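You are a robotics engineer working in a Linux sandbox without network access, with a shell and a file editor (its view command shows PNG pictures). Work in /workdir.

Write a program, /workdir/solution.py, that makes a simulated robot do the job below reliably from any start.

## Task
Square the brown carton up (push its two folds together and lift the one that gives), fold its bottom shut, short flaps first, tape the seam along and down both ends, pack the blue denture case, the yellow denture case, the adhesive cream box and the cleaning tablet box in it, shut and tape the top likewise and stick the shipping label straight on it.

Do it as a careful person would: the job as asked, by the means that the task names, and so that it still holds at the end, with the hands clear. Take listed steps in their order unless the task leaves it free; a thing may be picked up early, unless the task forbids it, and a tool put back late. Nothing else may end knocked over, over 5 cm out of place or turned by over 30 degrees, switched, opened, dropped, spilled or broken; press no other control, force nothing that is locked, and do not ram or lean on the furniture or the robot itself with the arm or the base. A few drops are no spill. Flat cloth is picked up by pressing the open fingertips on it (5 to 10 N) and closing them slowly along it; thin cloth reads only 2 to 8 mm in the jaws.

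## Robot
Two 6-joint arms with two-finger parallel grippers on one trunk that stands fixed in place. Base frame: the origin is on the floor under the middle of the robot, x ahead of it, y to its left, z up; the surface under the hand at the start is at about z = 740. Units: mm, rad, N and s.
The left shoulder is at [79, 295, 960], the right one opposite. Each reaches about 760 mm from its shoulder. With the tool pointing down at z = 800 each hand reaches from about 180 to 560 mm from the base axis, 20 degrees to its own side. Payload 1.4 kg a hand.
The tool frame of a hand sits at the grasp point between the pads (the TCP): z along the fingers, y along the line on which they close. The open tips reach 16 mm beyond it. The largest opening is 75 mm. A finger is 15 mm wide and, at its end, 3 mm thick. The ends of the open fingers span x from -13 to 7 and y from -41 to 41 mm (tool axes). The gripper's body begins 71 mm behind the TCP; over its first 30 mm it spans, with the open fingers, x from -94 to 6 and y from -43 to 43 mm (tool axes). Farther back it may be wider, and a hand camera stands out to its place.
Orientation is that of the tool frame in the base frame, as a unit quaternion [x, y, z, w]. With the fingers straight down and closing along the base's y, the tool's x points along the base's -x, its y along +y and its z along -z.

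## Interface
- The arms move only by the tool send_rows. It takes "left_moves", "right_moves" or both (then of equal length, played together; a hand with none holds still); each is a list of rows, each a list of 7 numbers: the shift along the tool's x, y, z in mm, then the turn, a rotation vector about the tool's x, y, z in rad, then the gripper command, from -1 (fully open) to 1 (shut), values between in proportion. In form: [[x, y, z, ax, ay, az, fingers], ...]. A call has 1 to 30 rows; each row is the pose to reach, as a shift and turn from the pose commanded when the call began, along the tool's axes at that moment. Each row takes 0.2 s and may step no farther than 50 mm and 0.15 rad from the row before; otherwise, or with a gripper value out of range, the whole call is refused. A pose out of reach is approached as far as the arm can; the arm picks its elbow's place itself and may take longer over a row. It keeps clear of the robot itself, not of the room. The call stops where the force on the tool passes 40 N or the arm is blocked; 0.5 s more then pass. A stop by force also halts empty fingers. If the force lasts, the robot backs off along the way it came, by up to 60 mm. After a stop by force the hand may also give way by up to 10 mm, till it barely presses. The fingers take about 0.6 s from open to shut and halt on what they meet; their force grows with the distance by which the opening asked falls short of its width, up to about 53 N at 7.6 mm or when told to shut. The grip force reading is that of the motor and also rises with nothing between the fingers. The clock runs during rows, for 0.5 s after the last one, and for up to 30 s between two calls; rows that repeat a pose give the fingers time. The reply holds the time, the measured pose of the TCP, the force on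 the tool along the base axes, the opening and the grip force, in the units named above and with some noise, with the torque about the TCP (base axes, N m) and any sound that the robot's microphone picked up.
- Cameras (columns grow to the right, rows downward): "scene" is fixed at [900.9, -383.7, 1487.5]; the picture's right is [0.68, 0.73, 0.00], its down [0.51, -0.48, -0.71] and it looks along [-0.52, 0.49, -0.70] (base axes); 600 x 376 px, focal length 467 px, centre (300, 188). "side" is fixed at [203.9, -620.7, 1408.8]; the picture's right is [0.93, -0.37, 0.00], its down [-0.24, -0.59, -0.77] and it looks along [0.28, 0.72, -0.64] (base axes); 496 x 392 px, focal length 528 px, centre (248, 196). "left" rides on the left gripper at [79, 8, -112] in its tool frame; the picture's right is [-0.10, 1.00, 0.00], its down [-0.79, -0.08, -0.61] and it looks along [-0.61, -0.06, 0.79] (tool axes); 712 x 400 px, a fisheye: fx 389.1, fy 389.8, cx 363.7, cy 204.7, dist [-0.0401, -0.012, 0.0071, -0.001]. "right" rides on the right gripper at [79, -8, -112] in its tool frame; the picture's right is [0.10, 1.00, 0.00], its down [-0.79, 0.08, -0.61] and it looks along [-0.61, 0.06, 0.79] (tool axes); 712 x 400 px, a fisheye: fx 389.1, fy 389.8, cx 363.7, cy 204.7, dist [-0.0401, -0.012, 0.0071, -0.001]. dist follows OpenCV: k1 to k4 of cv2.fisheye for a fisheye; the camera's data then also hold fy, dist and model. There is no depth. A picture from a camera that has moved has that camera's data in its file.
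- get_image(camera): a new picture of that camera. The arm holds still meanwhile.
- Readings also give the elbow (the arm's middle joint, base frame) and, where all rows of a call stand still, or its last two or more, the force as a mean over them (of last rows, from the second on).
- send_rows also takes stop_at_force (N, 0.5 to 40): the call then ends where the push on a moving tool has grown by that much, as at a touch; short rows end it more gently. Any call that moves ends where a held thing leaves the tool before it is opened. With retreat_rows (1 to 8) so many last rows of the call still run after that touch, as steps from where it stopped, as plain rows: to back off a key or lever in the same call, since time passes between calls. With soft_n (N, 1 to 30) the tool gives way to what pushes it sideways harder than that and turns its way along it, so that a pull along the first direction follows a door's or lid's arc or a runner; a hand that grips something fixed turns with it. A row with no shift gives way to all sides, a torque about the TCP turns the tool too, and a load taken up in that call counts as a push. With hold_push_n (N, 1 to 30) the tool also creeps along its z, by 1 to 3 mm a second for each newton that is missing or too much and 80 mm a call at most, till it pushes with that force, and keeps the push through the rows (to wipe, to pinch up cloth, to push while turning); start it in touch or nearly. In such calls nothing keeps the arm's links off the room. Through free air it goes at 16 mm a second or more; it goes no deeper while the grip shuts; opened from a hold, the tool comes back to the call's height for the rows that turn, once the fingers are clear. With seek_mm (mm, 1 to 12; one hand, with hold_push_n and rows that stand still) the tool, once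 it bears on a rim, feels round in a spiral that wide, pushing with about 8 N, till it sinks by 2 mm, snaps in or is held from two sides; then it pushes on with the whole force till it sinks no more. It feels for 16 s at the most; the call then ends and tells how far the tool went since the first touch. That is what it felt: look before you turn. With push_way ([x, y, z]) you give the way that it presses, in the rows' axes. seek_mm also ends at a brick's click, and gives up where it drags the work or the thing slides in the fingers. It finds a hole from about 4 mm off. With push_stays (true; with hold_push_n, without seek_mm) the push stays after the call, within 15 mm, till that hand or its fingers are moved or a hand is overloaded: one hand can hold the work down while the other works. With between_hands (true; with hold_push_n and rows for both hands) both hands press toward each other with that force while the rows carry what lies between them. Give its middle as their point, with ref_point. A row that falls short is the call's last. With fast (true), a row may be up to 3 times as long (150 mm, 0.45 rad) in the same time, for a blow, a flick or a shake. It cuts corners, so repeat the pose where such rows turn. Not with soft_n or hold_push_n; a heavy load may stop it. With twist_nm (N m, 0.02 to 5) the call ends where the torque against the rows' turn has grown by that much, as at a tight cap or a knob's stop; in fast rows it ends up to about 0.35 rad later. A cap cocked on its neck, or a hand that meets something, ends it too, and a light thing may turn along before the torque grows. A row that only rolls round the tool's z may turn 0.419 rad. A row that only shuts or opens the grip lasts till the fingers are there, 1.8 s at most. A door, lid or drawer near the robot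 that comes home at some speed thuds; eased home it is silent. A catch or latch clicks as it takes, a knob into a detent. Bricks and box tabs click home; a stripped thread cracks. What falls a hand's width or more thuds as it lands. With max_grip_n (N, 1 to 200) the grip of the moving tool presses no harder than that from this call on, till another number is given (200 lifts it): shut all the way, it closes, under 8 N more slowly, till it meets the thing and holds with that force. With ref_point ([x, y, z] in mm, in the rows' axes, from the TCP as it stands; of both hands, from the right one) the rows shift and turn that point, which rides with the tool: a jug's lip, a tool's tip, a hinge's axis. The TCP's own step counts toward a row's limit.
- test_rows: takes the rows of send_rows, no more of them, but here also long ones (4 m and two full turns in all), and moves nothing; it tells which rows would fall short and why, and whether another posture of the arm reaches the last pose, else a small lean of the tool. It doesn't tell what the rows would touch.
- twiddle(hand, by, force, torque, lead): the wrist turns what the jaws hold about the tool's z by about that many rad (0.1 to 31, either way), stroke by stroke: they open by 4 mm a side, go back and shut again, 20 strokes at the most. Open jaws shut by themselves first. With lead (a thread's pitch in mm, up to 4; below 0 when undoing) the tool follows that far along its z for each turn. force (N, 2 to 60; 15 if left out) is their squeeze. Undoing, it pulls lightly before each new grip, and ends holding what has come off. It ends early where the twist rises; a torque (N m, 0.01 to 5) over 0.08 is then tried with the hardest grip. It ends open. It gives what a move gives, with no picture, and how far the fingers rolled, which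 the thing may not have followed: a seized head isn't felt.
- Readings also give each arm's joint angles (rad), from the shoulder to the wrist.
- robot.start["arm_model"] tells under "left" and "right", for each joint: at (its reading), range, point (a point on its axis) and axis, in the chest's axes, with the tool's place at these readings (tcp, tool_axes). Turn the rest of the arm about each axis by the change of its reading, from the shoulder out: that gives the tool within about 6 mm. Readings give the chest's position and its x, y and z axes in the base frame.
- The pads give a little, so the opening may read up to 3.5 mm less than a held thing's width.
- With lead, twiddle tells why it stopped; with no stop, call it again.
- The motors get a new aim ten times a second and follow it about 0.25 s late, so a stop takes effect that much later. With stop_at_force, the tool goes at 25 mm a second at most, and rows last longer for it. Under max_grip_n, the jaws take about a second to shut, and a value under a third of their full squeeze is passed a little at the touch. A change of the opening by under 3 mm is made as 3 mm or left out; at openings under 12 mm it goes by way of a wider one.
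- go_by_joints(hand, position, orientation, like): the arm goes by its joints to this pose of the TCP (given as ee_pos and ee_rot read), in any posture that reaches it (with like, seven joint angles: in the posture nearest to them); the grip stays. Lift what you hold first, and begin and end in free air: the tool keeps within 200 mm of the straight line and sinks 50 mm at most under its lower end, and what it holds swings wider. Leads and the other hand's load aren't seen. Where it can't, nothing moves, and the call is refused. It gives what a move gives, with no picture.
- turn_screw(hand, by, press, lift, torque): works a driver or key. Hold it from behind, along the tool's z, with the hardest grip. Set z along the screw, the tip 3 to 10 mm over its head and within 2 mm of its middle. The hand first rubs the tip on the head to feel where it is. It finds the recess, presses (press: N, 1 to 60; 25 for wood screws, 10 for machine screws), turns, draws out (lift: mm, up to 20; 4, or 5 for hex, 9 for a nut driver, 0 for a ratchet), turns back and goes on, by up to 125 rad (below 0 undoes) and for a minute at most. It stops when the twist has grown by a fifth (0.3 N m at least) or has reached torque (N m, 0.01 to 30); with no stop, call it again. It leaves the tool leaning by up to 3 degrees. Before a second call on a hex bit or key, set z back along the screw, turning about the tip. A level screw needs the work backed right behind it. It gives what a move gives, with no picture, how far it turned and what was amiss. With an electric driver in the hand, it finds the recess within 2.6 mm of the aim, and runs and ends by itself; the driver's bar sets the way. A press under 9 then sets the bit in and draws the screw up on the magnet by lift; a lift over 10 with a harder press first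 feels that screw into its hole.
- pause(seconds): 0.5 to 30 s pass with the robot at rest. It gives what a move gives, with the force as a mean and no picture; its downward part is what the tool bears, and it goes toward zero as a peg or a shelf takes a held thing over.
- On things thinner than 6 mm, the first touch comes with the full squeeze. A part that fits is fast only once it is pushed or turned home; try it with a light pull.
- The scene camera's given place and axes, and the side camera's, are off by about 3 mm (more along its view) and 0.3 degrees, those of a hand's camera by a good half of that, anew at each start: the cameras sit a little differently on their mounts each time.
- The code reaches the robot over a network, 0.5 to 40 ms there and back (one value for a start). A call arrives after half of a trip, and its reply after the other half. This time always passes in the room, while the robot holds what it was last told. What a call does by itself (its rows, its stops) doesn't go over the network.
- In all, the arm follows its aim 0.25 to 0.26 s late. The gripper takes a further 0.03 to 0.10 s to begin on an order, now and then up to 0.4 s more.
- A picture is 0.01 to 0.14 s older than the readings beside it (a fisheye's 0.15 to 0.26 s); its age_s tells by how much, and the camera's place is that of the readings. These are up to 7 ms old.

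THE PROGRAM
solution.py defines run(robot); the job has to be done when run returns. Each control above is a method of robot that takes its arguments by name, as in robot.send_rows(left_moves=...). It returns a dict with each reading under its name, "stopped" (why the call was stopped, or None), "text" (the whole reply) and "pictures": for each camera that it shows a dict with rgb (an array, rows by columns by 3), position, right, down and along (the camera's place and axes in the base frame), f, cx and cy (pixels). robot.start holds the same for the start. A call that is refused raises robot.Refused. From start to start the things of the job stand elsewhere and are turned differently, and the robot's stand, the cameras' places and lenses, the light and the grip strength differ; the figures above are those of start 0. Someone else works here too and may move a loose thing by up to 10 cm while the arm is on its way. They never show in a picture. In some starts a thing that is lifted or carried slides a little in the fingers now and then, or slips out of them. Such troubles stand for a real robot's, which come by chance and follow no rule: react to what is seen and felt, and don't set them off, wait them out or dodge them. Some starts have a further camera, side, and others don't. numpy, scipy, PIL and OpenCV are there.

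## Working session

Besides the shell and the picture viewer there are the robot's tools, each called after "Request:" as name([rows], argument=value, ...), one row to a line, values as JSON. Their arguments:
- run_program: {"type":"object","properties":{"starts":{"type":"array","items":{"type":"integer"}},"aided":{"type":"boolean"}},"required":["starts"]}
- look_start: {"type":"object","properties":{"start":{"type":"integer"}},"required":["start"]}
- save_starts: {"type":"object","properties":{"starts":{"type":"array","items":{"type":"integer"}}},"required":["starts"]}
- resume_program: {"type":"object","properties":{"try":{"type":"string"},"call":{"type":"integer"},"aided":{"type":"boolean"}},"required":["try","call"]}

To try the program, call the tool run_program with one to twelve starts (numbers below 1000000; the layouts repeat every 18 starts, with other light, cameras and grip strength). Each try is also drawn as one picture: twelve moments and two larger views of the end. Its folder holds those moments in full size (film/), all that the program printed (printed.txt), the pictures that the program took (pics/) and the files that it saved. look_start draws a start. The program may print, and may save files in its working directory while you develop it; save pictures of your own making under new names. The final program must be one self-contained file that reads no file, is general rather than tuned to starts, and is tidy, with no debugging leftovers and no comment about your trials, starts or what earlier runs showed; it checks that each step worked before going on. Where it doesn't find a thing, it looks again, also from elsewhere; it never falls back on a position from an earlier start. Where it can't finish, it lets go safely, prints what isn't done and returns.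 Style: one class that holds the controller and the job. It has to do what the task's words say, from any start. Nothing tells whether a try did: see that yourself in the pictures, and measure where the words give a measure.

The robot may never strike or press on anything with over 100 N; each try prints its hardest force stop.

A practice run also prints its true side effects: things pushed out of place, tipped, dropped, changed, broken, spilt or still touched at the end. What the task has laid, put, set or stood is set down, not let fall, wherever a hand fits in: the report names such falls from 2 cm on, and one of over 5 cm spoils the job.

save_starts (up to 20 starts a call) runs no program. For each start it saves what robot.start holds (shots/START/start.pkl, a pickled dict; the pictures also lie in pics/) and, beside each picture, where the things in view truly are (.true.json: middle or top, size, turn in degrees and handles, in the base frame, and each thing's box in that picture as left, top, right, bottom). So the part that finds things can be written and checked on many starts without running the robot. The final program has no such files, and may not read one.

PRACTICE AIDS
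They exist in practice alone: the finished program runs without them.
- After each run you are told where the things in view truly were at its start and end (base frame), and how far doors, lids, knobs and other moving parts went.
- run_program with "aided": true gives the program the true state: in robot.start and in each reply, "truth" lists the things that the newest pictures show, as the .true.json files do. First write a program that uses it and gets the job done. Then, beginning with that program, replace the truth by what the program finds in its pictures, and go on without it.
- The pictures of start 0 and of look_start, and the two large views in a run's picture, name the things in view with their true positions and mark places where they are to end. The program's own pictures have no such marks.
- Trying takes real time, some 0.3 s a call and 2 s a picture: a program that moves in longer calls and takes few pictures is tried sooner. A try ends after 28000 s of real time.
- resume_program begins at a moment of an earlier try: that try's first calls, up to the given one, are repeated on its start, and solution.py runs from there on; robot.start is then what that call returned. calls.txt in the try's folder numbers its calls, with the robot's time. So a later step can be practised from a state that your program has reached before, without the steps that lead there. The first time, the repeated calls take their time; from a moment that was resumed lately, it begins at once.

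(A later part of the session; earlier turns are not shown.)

```bash
cd /workdir; cp final.py /tmp/final_tidy.py; export OMP_NUM_THREADS=1; (for s in 270 273 282 285 ; do python3 replay.py /tmp/final_tidy.py runs/100_start$s; done > /tmp/rp1.txt 2>&1 &) ; (for s in 271 274 279 286; do python3 replay.py /tmp/final_tidy.py runs/100_start$s; done > /tmp/rp2.txt 2>&1 &); sed -n 1,620p final.py
```

```text
"""Builds a flat carton, packs it, tapes it shut and labels it, with two soft arms.

Lengths are in mm, angles in degrees, forces in N. A pose is a pair of a place and axes; a box is a pose with half
sizes. The geometry takes any leading dimensions, so that whole paths, and many candidates for them, are worked out at
once. Each move is planned by a search for the most room round the arms, less a cost for unusual postures.
"""
import contextlib
import itertools

import cv2
import numpy as np
from scipy import ndimage
from scipy.spatial.transform import Rotation

rad, deg = np.radians, np.degrees
EX, EY, EZ = EYE = np.eye(3)
HANDS = ("left", "right")
SIDE = {"left": 1.0, "right": -1.0}
OTHER = {"left": "right", "right": "left"}
TABLE = 740.0

JOINT_LOW = np.array([-148, -88, 2, -88, 2, -118.0])
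JOINT_HIGH = np.array([173, 118, 175, 88, 178, 118.0])
STIFFNESS = rad([80, 80, 80, 10, 10, 10])  # N m for each degree
MOST_TORQUE = np.array([5, 6, 5, 2.5, 2.5, 1.2])

# An arm's error: six joint offsets, its shift, its pitch, the wrist's softness, and its camera's shift and turn.
USUAL_ERROR = np.array([0, 0.6, 0, 1.0, 0, 0, 1, 0, 2, -0.8, 0.9, 0, 0, 0, 0, 0, 0])
ERROR_SPREAD = np.array([0.4, 0.4, 0.4, 2.5, 2, 2.5, 2, 4, 1.5, 0.3, 0.2, 1.7, 1.7, 1.7, 0.17, 0.17, 0.17])

# Spheres (x, y, z, radius) in the tool's axes; a finger's y counts from its pad.
FINGER = np.array([(-3, 1.5, 14, 2), (5, 1.5, 14, 2), (-10, 3, 4, 3), (4, 3, 4, 3), (-19, 4, -6, 4), (3, 4, -6, 4),
                   (-27, 6, -18, 6), (1, 6, -18, 6), (-35, 8, -30, 8), (-1, 8, -30, 8), (-43, 14, -50, 14),
                   (-7, 14, -50, 14), (-84, 14, -63, 12)])
PALM = np.array([(x, y, -77, 12) for x in (-83, -44, -5) for y in (-32, 0, 32)]
                + [(-44, 0, z, 31) for z in (-108, -132, -156, -180)]
                + [(x, 0, x / 7 - 134, 9) for x in range(-12, 70, 11)] + [(86, 0, -126, 21)])
TIP_SPHERES = 8
TIP, HEEL = np.array([0, 0, 16.0]), np.array([-5, 0, 16.0])
TRUNK = [(np.array(box[:3]), EYE, np.array(box[3:])) for box in (
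    (0, 0, 825, 190, 440, 37), (0, 0, 1200, 40, 40, 400), (60, 300, 940, 61, 52, 85), (60, -300, 940, 61, 52, 85))]


def vec(*parts):
    return np.stack(np.broadcast_arrays(*parts), -1).astype(float)


def size(v):
    return np.linalg.norm(v, axis=-1)


def unit(v):
    return v / size(v)[..., None]


def times(amount, v):
    return np.asarray(amount)[..., None] * v


def sin(angle):
    return np.sin(rad(angle))


def cos(angle):
    return np.cos(rad(angle))


def heading(v):
    return deg(np.arctan2(v[..., 1], v[..., 0]))


def wrap(angle, period=360):
    return (angle + period / 2) % period - period / 2


def turn(axis, angle):
    skew, angle = np.cross(EYE, np.asarray(axis)[..., None, :]), np.asarray(angle)[..., None, None]
    return EYE + sin(angle) * skew + (1 - cos(angle)) * (skew @ skew)


def spin(v):
    """The turn about v by its length."""
    return turn(v / (size(v)[..., None] + 1e-12), size(v))


def spun(axes):
    return deg(Rotation.from_matrix(axes.reshape(-1, 3, 3)).as_rotvec()).reshape(axes.shape[:-1])


def back(axes):
    return np.swapaxes(axes, -1, -2)


def apply(axes, v):
    return (axes @ np.asarray(v, float)[..., None])[..., 0]


def frame(z, y):
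    z, y = np.broadcast_arrays(unit(z), y)
    y = unit(y - times((y * z).sum(-1), z))
    return np.stack([np.cross(y, z), y, z], -1)


def leaning(x, y, roll):
    """The tool pointing down, rolled about the vertical and then leant toward x and y."""
    return spin(vec(y, np.negative(x), 0)) @ turn(EZ, roll) @ frame(-EZ, EY)


def within(outer, inner):
    """A pose or box given in the axes of another pose."""
    return (outer[0] + apply(outer[1], inner[0]), outer[1] @ inner[1], *inner[2:])


def inverse(pose):
    return -apply(back(pose[1]), pose[0]), back(pose[1])


def shifted(pose, by):
    return (pose[0] + by, *pose[1:])


def grown(box, by):
    return box[0], box[1], box[2] + by


def withdrawn(pose, by):
    """The tool drawn back along its fingers."""
    return pose[0] - times(by, pose[1][..., 2]), pose[1]


def tool_at(point, axes, spot=TIP):
    """The pose at which that spot of the tool lies on the point."""
    return point - apply(axes, spot), axes


def rows(path):
    """The path with as many places as axes, and at least one row."""
    shape = np.broadcast_shapes(path[0].shape[:-1], path[1].shape[:-2], (1,))
    return np.broadcast_to(path[0], shape + (3,)), np.broadcast_to(path[1], shape + (3, 3))


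def row(path, index):
    places, axes = rows(path)
    return places[..., index, :], axes[..., index, :, :]


def joined(*paths):
    paths = [rows(path) for path in paths]
    lead = np.broadcast_shapes(*(path[0].shape[:-2] for path in paths))
    return (np.concatenate([np.broadcast_to(places, lead + places.shape[-2:]) for places, _ in paths], -2),
            np.concatenate([np.broadcast_to(axes, lead + axes.shape[-3:]) for _, axes in paths], -3))


def least(*values):
    return np.min(np.broadcast_arrays(*values), 0)


def chain(hand, q):
    """The tool's pose, the axes behind joint 4, and the places of shoulder, elbow, joint 4 and wrist."""
    side = SIDE[hand]
    base = turn(EZ, -side * q[..., 0])
    points = [vec(60, 300 * side, 960) + 20 * base[..., 0]]
    for k, link in enumerate(((0, 0, 264), (-60, 0, 245), (0, 0, 74))):
        axes = base @ turn(EY, q[..., 1:k + 2].sum(-1))
        points.append(points[-1] + apply(axes, link))
    tool = axes @ turn(EX, side * (90 - q[..., 4])) @ turn(EZ, -side * q[..., 5])
    return (points[-1] + apply(tool, (44, 0, 166.3)), tool), axes, points


def solve(hand, pose):
    """The joint angles for a pose, with the elbow never quite straight, and how much farther the arm could stretch."""
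    side, forearm, crook = SIDE[hand], np.hypot(245, 60), deg(np.arctan2(60, 245))
    wrist = pose[0] - apply(pose[1], (44, 0, 166.3)) - vec(60, 300 * side, 960)
    axes = turn(EZ, -heading(wrist)) @ pose[1]
    lean, swing = (heading(axes[..., ::-2, 2]) + 30) % 360 - 30, deg(np.arcsin(np.clip(-axes[..., 1, 2], -1, 1)))
    roll = heading((turn(EX, -swing) @ turn(EY, -lean) @ axes)[..., 0])
    reach = vec(wrist[..., 2] - 74 * cos(lean), size(wrist[..., :2]) - 20 - 74 * sin(lean))
    bend = deg(np.arccos(np.clip((size(reach) ** 2 - 264 ** 2 - forearm ** 2) / (2 * 264 * forearm), -1, cos(10))))
    upper = heading(reach) - heading(vec(264 + forearm * cos(bend), forearm * sin(bend)))
    q = vec(-side * heading(wrist), upper, bend + crook, lean - upper - bend - crook, 90 - side * swing, -side * roll)
    return q, 264 + forearm - size(reach)


def jacobian(hand, q, spot):
    """For each joint, how a spot of the tool shifts (m) and turns for each rad."""
    tool, axes, (shoulder, elbow, fourth, wrist) = chain(hand, q)
    side, point = SIDE[hand], tool[0] + apply(tool[1], spot)
    joints = [(-side * EZ, vec(60, 300 * side, 0)), *((axes[..., 1], at) for at in (shoulder, elbow, fourth)),
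              (-side * axes[..., 0], wrist), (-side * tool[1][..., 2], wrist)]
    motions = [np.broadcast_arrays(np.cross(axis, point - at) / 1000, axis) for axis, at in joints]
    return np.stack([np.concatenate(motion, -1) for motion in motions], -2)


def burden(q):
    """The torques of the arm's own weight."""
    lean, swing = q[..., 1:4].sum(-1), q[..., 4] - 90
    wrist = sin(lean) * (0.69 + 0.62 * cos(swing))
    elbow = wrist + 4.5 * sin(q[..., 1] + q[..., 2] - 14)
    return vec(0, elbow + 7.2 * sin(q[..., 1]), elbow, wrist, 0.62 * sin(swing) * cos(lean), 0)


def friction(q, torque):
    """The joints' friction while they exert that torque besides bearing the arm."""
    return (0.38, 0.35, 0.3, 0.06, 0.06, 0.07) + abs(burden(q) - torque) * (0, 0.1, 0.1, 0.04, 0.12, 0)


def sag(q, error):
    """How far the links stand from where the motors read, by their offsets and their weight."""
    torque = burden(q)
    wrist = error[10] * (0.37 * torque + 0.12 * np.tanh(torque / 0.05))
    return error[:6] + np.where(np.arange(6) < 3, 0.03 * torque, wrist)


def mounting(error):
    pivot, axes = vec(60, 0, 960), turn(EY, error[9])
    return pivot + error[6:9] - axes @ pivot, axes


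def true_pose(hand, q, error):
    return within(mounting(error), chain(hand, q + sag(q, error))[0])


def arm_error(hand, home, shares=0):
    """The error that is off the usual one by those shares of its spread. Its shift counts at the tool at home."""
    error = USUAL_ERROR + ERROR_SPREAD * shares
    error[6:9] += error[6:9] + chain(hand, home)[0][0] - true_pose(hand, home, error)[0]
    return error


def motor_angles(hand, pose, error):
    """What the motors read at a true pose, and the margin to the nearest limit."""
    q, spare = solve(hand, within(inverse(mounting(error)), pose))
    q = q - sag(q - error[:6], error)
    return q, np.minimum(np.minimum(q - JOINT_LOW, JOINT_HIGH - q).min(-1), spare / 2)


def box_gap(spheres, box):
    """For each pose and sphere, its distance from the box."""
    x, y, z = np.moveaxis(abs((spheres[0] - np.asarray(box[0])[..., None, :]) @ box[1]) - box[2], -1, 0)
    outside = np.sqrt(sum(np.maximum(out, 0) ** 2 for out in (x, y, z)))
    return outside + np.maximum(np.maximum(x, y), z).clip(max=0) - spheres[1]


def sphere_gap(one, other):
    here, there = np.float32(one[0]), np.float32(back(other[0]))
    square = -2 * here @ there + (here ** 2).sum(-1, keepdims=True) + (there ** 2).sum(-2, keepdims=True)
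    return ((np.sqrt(abs(square)) - np.float32(other[1])).min(-1) - one[1]).min(-1)


def all_of(spheres):
    """The spheres of a whole path as one set."""
    return spheres[0].reshape(1, -1, 3), np.resize(spheres[1], spheres[0].size // 3)


def search(score, *bounds, rounds=8, crowd=96, rival=-np.inf):
    """The parameters within the bounds that score highest, and that score; it gives up when far behind a rival score.
    score gets a column of values for each parameter."""
    low, high = np.array(bounds, float).T
    chance = np.random.default_rng(0)
    tried = chance.uniform(low, high, (4 * crowd, len(low)))
    scores, bests = np.concatenate([score(*part.T[..., None]) for part in np.split(tried, 4)]), []
    for done in range(3 * rounds):
        bests.append(scores.max())
        if bests[-1] < rival - 110 / (done + 1) or done >= rounds and bests[-1] < bests[-4:][0] + 0.4:
            break
        top = np.argsort(-scores)[:crowd // 6]
        tried, scores = tried[top], scores[top]
        parents = tried[chance.integers(len(top), size=crowd) ** 2 // len(top)]
        spread = (0.7 * tried.std(0) + 0.02 * (high - low)) * chance.uniform(0.1, 1, (crowd, 1))
        new = np.clip(parents + spread * chance.normal(size=parents.shape), low, high)
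        tried, scores = np.vstack([tried, new]), np.r_[scores, score(*new.T[..., None])]
    return tried[scores.argmax()], scores.max()


# The carton's axes: x along its long walls, z toward the end that is worked on. It is 190 by 140 and 96 high, and its
# flaps are 70 long. TUBE is its half size with all flaps straight.
FACINGS = (0, 90, 180, 270)
TUBE = vec(97, 72, 118)


def hinge(facing, angle):
    """The hinge of the upper flap that faces that way, folded in by the angle: x out of the flap, z to its rim."""
    crease = vec(70, 0, 48) if facing % 180 else vec(95, 0, 44.5)
    return within((0, turn(EZ, facing)), (crease, turn(EY, np.negative(angle))))


def flap(carton, facing, angle):
    return within(within(carton, hinge(facing, angle)), (vec(0, 0, 35), EYE, vec(1.75, 95 if facing % 180 else 67, 35)))


def on_flap(carton, facing, angle, along, out):
    return within(within(carton, hinge(facing, angle)), (vec(3, along, out), EYE))[0]


def flap_grip(carton, facing, angle, slant, along, out=52, side=-1):
    """The jaws round a flap, the fingers slanting along its hinge. side tells which way round they are."""
    axes = frame(vec(0, sin(slant), -cos(slant)), times(np.sign(side), EX))
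    return within(within(carton, hinge(facing, angle)), (vec(0, along, out), axes))


def holder_skew(carton):
    """How far the right hand, holding the seam shut, turns from square across it to suit its wrist."""
    (x, y, z), yaw = np.moveaxis(carton[0], -1, 0), heading(carton[1][..., 0])
    return np.clip(np.clip(yaw, 4 + y / 11, 151 - 0.16 * x - 0.07 * z - ((y - 70) / 42) ** 2) - yaw, -10, 20)


def across_seam(carton, along, out=0, up=0, lean=38):
    """The right hand's fingers lying across the seam, or drawn out from there. They roll a little to ease the wrist."""
    seam = within(carton, level(along, 0, holder_skew(carton), 46))
    heel, axes = within(seam, (vec(0, 16 - out, up), frame(vec(0, sin(lean), -cos(lean)), EX)))
    excess = np.clip(solve("right", tool_at(heel, axes))[0][..., 5] - 107, 0, lean / 2 - 11)
    return tool_at(heel, axes @ turn(EZ, -excess), HEEL)


def body(carton, above=48):
    """The standing carton's box from the table up to that height over its middle."""
    below = carton[0][..., 2].max() - TABLE
    return within(carton, (vec(0, 0, (above - below) / 2), EYE, vec(97, 72, (above + below) / 2)))


# The tape gun's axes: x toward its roller, y toward its roll, z up as it lies.
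ROLLER = vec(142, -47, 0)
GUN_WEIGHT = 4.7
GUN_SPHERES = np.array([(x, -15, 0, 18) for x in (-140, -112, -84, -56)]
                       + [(35, 12, 0, 56), (-20, -15, -10, 22), (95, -30, -22, 12), (125, -25, 0, 14)]
                       + [(142, -47, z, 13) for z in (-17, 0, 17)])
DROOPED_ROLLER = np.array([(120, -25, -60, 14), (132, -47, -75, 13)])

# The roller's way over the carton: along, up, the gun's slope, and its push along and up.
SEAM = {
    "near end": [(-135, 70, 82, 0, 0), (-122, 12, 82, 0, 0), (-111, 12, 82, 0, 0),
                 (-110, 12, 82, 4.5, 0), (-110, 42, 88, 4.5, 0)],
    "near top": [(-111, 42, 88, 0, 0), (-118, 48, 88, 0, 0), (-112, 73, 88, 0, 0), (-86, 73, 88, 0, 0),
                 (-84, 64, 88, 0, 0), (-84, 63, 88, 0, -5), (-40, 63, 85, 0, -5)],
    "top": [(86, 63, 42, 0, -6), (86, 64, 42, 0, 0)],
    "far end": [(97, 71, 40, 0, 0), (121, 64, 36, 0, 0), (121, 40, 36, 0, 0), (111, 38, 36, 0, 0),
                (110, 38, 36, -4.5, 0), (110, 12, 36, -4.5, 0)],
    "cut": [(112, 12, 62, -4, 0)],
}


def gun_grip(facing):
    """The jaws round the gun's handle, with the hand's camera toward the roller (1) or away from it (-1)."""
    return vec(-54 + 10 * facing, -16.5, -4 - 3 * facing), frame(-EZ, -facing * EY)


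def gun_on(carton, along, up, slope, swing):
    """The gun with its roller at that place over the seam. Toward the ends it swings sideways, to ease the arm."""
    axes = turn(EZ, swing * along / 110) @ frame(EY, vec(-sin(slope), 0, cos(slope)))
    return within(carton, tool_at(vec(along, 0, up), axes, ROLLER))


GOODS = {"blue denture case": vec(78, 58, 36), "yellow denture case": vec(78, 58, 36),
         "cleaning tablet box": vec(70, 45, 34), "adhesive cream box": vec(105, 30, 24)}
# Where each lies in the carton: along, across, the height under it, its turn, and its play lengthwise.
SLOTS = dict(zip(GOODS, ((53, 0, -42, 90, 20), (-28, -29, -42, 0, 5), (-28, 34, -42, 0, 5), (-17, 0, -6, 90, 5))))
# How far a grip may be off a box's middle, and how far it may lean, tilt and twist.
NEAT_GRIP, LOOSE_GRIP = (15, 45, 6, 12), (26, 62, 16, 26)
SPREAD = -15  # where the long flaps rest once they are bent outward
CORNERS = vec(*np.meshgrid((-1, 1), (-1, 1), (-1, 1), indexing="ij")).reshape(8, 3)
BULKS = {None: np.zeros((0, 4)), "gun": np.vstack([GUN_SPHERES, DROOPED_ROLLER]),
         **{name: np.c_[CORNERS * (whole / 2 - 8), np.full(8, 12)] for name, whole in GOODS.items()}}


def spheres_at(path, spheres):
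    return path[0][..., None, :] + spheres[:, :3] @ back(path[1]), spheres[:, 3]


def way_out(name, pose):
    """How far a thing has to slide along x and y before it can rise, where it lies under the trunk."""
    x, y = np.mgrid[0:61:5, 0:61:5].reshape(2, -1, 1)
    room = clearance(spheres_at(shifted(pose, vec(x, y, vec(25, 50, 75))), BULKS[name]), TRUNK)
    best = np.argmax(least(room, -5) - np.hypot(x, y)[:, 0] / 10)
    return x[best, 0], y[best, 0]


def walls(carton):
    """The open carton's sides and flaps."""
    boxes = []
    for facing in FACINGS:
        long = facing % 180 > 0
        side = vec(1, 0, -48), EYE, vec(2, 97 if long else 72, 48)
        boxes += [within(within(carton, hinge(facing, 0)), side), flap(carton, facing, SPREAD * long)]
    return boxes


def resting(place, axes, half):
    """A tilted box with its lowest corner at the place's height."""
    return place + times(apply(np.abs(axes), half)[..., 2], EZ), axes


LABEL_SPOT = vec(0, 0, 50), EYE
LABEL_GRIPS = (0, 45), (-50, 50), (-1, 1)


def label_grip(label, pitch, yaw, side, off, up):
    """The jaws above and below the label's near end. The label's x points to its far end."""
    axes = turn(EY, pitch) @ turn(EZ, yaw) @ frame(EX, times(np.sign(side), EZ))
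    return within(label, tool_at(vec(-41 - off, 0, up), axes))


def peeling(label, pitch, yaw, side):
    """The jaws' way onto the label, and off the feeder with it."""
    up = vec(80, 0, 0, 0, 25, 110) + sin(pitch) * vec(0, 0, 0, 21, 21, 0)
    return label_grip(label, pitch + vec(15, 0, 0, 0, 15, 15), yaw, side, vec(30, 45, 0, -2, -5, -30), up)


def sticking(carton, *grip):
    """The jaws' way down to the shut carton with the label, and off the label's end."""
    return label_grip(within(carton, LABEL_SPOT), *grip, vec(-70, -45, -8, 0, 50), vec(120, 70, 25, 8, 8))


# What stands round the work, in the axes of the bench: the room's wall, its door's lever and the leaflet on its easel.
FURNITURE = {"wall": (vec(0, 898, 400), EYE, vec(2000, 500, 1000)),
             "lever": (vec(-355, 385, 281), EYE, vec(80, 28, 18)),
             "leaflet": within((vec(329, 75, 133), turn(EY, 35)), (vec(100, 0, 0), EYE, vec(108, 216, 168)))}
BENCH_EDGE = -165
# The edges of the bench and of the mat on it: their ends, and the direction across them.
BENCH_RIMS = [(np.linspace(*ends, 30), across) for *ends, across in (
    ((-165, -410, 0), (-165, -10, 0), EX), ((-165, 0, 0), (-165, 400, 0), EX), ((-160, -420, 0), (440, -420, 0), EY),
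    ((-160, 405, 0), (340, 405, 0), EY), ((447, -410, 0), (447, -140, 0), EX))]


def level(x, y, yaw, z=TABLE):
    return vec(x, y, z), turn(EZ, yaw)


def placing(pose):
    return vec(*pose[0][:2], heading(pose[1][:, 0]))


def apart(one, other):
    """How far two poses differ, in mm and degrees together."""
    return np.hypot(size(one[0] - other[0]), 2 * size(spun(one[1] @ back(other[1]))))


def between(first, last, share):
    return first[0] + times(share, last[0] - first[0]), spin(times(share, spun(last[1] @ back(first[1])))) @ first[1]


def strides(path, step, swing):
    """How many steps of that length, or of that turn, each leg of the path takes."""
    places, axes = path
    return np.maximum(size(np.diff(places, axis=0)) / step, size(spun(axes[1:] @ back(axes[:-1]))) / swing)


def outline(path, half, count=5):
    """Points along the edges of a box that goes along the path."""
    lattice = itertools.product(np.linspace(-1, 1, count), repeat=3)
    points = np.array([point for point in lattice if sorted(np.abs(point))[1] == 1])
    return spheres_at(rows(path), np.c_[points * half, np.zeros(len(points))])


def clearance(spheres, boxes):
    return least(*(box_gap(spheres, box).min((-1, -2)) for box in boxes))


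def box_room(path, half, boxes):
    """How far a box that goes along the path stays from those boxes."""
    corners = np.hstack([outline(box[:2], box[2], 2)[0] for box in boxes]), 0
    return least(clearance(outline(path, half, 7), boxes), clearance(corners, [(*path, half)]))


def panels(carton, shear=0, upper=(0, 0, 0, 0), lower=(0, 0, 0, 0)):
    """The walls and flaps of a carton that is out of square by the shear, with the flaps folded in by those angles."""
    boxes = []
    for facing, *angles in zip(FACINGS, upper, lower):
        long = facing % 180 > 0
        middle = turn(EZ, facing + shear * long)[..., 0] * (70 if long else 95)
        wall = within(carton, (middle, turn(EZ, facing + shear * (not long))))
        boxes.append(within(wall, (vec(1.75, 0, 0), EYE, vec(1.75, 95 if long else 70, 48))))
        for end, angle in zip((1, -1), angles):
            crease = within(wall, (vec(0, 0, end * (48 if long else 44.5)), turn(EY, -end * np.asarray(angle))))
            boxes.append(within(crease, (vec(1.75, 0, 35 * end), EYE, vec(1.75, 95 if long else 64, 35))))
    return boxes


def lying(flat, angle):
    """The carton on a long wall, with its bottom toward the robot, opened by the angle from where it lay flat."""
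    return within(flat, (vec(0, 70 - 70 * cos(angle), 3.5 + 70 * sin(angle)), frame(-EX, EZ)))


def flat_under(x, y, yaw, angle=2):
    """Where the carton lay flat, from where its middle is."""
    return within(level(x, y, yaw), (vec(0, 70 * cos(angle) - 70, 0), EYE))


def flat_panels(x, y, yaw, angle=2):
    return panels(lying(flat_under(x, y, yaw, angle), angle), angle - 90)


# For squaring: the corner of each hand that lies in its fold, and the jaws' opening.
FOLD_SPOT = {"left": vec(7, -3, 16), "right": vec(7, -13, 16)}
FOLD_JAWS = {"left": 0, "right": 26}


def at_fold(flat, hand, along, lean, angle=2, slide=0, out=0, up=0):
    """The hand at its fold, or that far out of it and over it, when the carton has opened by the angle."""
    if hand == "left":
        point, lean = vec(along, 165 - slide + out + 0 * angle, 3.2 + up), (lean[0], lean[1] - least(slide / 6, 20))
    else:
        point = vec(along, -25 - 140 * cos(angle) - slide - out, 4.4 + 140 * sin(angle) + up)
    return within(flat, tool_at(point, turn(EX, lean[1]) @ leaning(lean[0], 0, 0), FOLD_SPOT[hand]))


# The boxes that bear each thing's colour, and the height at which it lies.
CASE = [(np.zeros(3), EYE, vec(*half, 18)) for half in ((39, 19), (35.5, 25.5), (29, 29))]
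SHAPES = {
    "gun": ([(vec(x, -16.5, 0), EYE, vec(16.2, 10.3, 15.5)) for x in (-137, -104.5, -72, -39.5)]
            + [(vec(35, 9.5, 25), turn(EZ, yaw), vec(34, 14, 1)) for yaw in (0, 45, 90, 135)], 29),
    "tape": ([(ROLLER - 6 * EX, EYE, vec(16, 9, 24))], 29),
    "label": ([(np.zeros(3), EYE, vec(57, 38, 0.3))], 75),
    "blue denture case": (CASE, 18),
    "yellow denture case": (CASE, 18),
    "cleaning tablet box": ([(np.zeros(3), EYE, vec(35, 22.5, 17))], 17),
    "adhesive cream box": ([(11.5 * EZ, EYE, vec(52.5, 15, 0.5))], 12),
}
# The boxes that the arms keep clear of. The label's first is its feeder.
HULLS = {
    "gun": [(vec(-87, -16, 0), EYE, vec(67, 12, 18)), (vec(35, 10, 0), EYE, vec(53, 53, 29)),
            (vec(115, -35, 0), EYE, vec(40, 25, 29))],
    "label": [(vec(26, 0, -37), EYE, vec(59, 60, 38)), *SHAPES["label"][0]],
    **{name: [(np.zeros(3), EYE, whole / 2)] for name, whole in GOODS.items()},
}


def shape(name, pose):
    return [within(pose, box) for box in SHAPES[name][0]]


# Colours as ranges: the least and most hue, the least and most saturation, the least brightness, and their worth.
WHITE, STICKER = (-99, 399, -1, 0.16, 2.1, 1), (-99, 399, -1, 0.2, 1.5, 0)
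COLOURS = {
    "carton": [(20, 46, 0.25, 0.5, 0.2, 1), (20, 60, 0.4, 2, 0.2, 0)],
    "gun": [(-15, 14, 0.42, 2, 0.3, 1)],
    "tape": [(15, 44, 0.55, 2, 0.7, 1), (10, 44, 0.1, 2, 1.9, 1)],
    "label": [WHITE],
    "blue denture case": [(195, 230, 0.36, 2, 0.3, 1), (198, 228, 0.15, 2, 1.5, 1), STICKER],
    "yellow denture case": [(34, 62, 0.52, 2, 0.5, 1), (30, 62, 0.8, 2, 0.4, 1), (44, 66, 0.22, 2, 2.2, 1), STICKER],
    "cleaning tablet box": [(236, 330, 0.11, 2, 0.2, 1)],
    "adhesive cream box": [WHITE, (110, 185, 0.12, 2, 1, 1)],
}
CARD = vec(2.36, 2, 1.5)  # the carton's red, green and blue, in shares of grey
FAINT, GLIMPSED, SEEN, WELL_SEEN = 0.4, 0.55, 0.7, 0.85  # qualities of a fit
# A finger's and the palm's corners, as the hand's own camera sees them.
FINGER_PROFILE = (7, 16, 3), (-5, 16, 3), (7, -45, 26), (7, -62, 26), (-55, -42, 26), (-97, -56, 26)
FINGER_RIM = np.array([(x, y, z) for x, z, thick in FINGER_PROFILE for y in (-1, thick)])
PALM_RIM = np.array([(x, y, z) for x in (-97, 6) for y in range(-45, 46, 10) for z in (-64, -88)])
LENS = vec(79, 0, -112)


def aimed(target, far, axes, off=25):
    """The tool's pose at which its camera has the target that far away, and that far off the fingers' line."""
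    return tool_at(target, axes, LENS + times(far, vec(-sin(off), 0, cos(off))))


def camera_pose(picture):
    return vec(*picture["position"]), vec(*(picture[axis] for axis in ("right", "down", "along")))


def sharpened(rgb):
    """The picture with each pixel on the light or the dark side of an edge, not between."""
    rgb = np.float32(cv2.GaussianBlur(rgb, (0, 0), 0.8))
    light, dark = cv2.dilate(rgb, None), cv2.erode(rgb, None)
    return np.uint8(np.where((2 * rgb - light - dark).sum(-1, keepdims=True) > 0, light, dark))


def view_of(camera, picture):
    rgb = np.asarray(picture["rgb"])
    return dict(camera=camera, rgb=rgb, planes=cv2.split(sharpened(rgb)), clear=np.ones(rgb.shape[:2], np.uint8),
                pose=camera_pose(picture), focal=vec(picture["f"], picture.get("fy", picture["f"])),
                centre=vec(picture["cx"], picture["cy"]), bend=picture.get("dist"))


def to_pixels(view, points):
    local = (points - view["pose"][0]) @ view["pose"][1]
    off = size(local[..., :2]) + 1e-9
    angle = np.minimum(np.arctan2(off, local[..., 2]), 1.5)
    out = np.tan(angle) if view["bend"] is None else angle * np.polyval([*view["bend"][::-1], 1], angle ** 2)
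    return view["centre"] + view["focal"] * times(out / off, local[..., :2])


def to_rays(view, pixels):
    """The pixels' directions in the camera's axes."""
    flat = (pixels - view["centre"]) / view["focal"]
    out = size(flat) + 1e-9
    angle = np.arctan(out)
    for _ in range(0 if view["bend"] is None else 6):
        angle = out / np.polyval([*view["bend"][::-1], 1], angle ** 2)
    return np.concatenate([times(np.sin(angle) / out, flat), np.cos(angle)[..., None]], -1)


def sample(image, pixels):
    return ndimage.map_coordinates(image, [pixels[..., 1], pixels[..., 0]], np.float32, order=1)


def colour(view, pixels):
    return np.stack([sample(plane, pixels) for plane in view["planes"]], -1)


def cover_hull(view, points):
    hull = cv2.convexHull(to_pixels(view, points).astype(np.int32))
    cv2.polylines(cv2.fillConvexPoly(view["clear"], hull, 0), [hull], True, 0, 9)


def cover_spheres(view, centres, radii):
    radii = view["focal"][0] * 1.1 * np.minimum(radii / size(centres - view["pose"][0]), 1)
    for centre, radius in zip(to_pixels(view, centres).astype(int).tolist(), radii):
        cv2.circle(view["clear"], centre, int(radius), 0, -1)


def likeness(rgb, name):
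    """From -1 to 1, how much these colours, in shares of grey, are that thing's."""
    hsv = cv2.cvtColor(np.float32(rgb).reshape(1, -1, 3), cv2.COLOR_RGB2HSV).reshape(rgb.shape)
    hue, saturation, brightness = (hsv[..., 0] + 40) % 360 - 40, hsv[..., 1], hsv[..., 2]
    margins = [least((hue - first) / 4, (last - hue) / 4, (saturation - pale) / 0.04, (deep - saturation) / 0.04,
                     (brightness / dark - 1) / 0.15, worth) for first, last, pale, deep, dark, worth in COLOURS[name]]
    return np.max(margins, 0).clip(-1)
```

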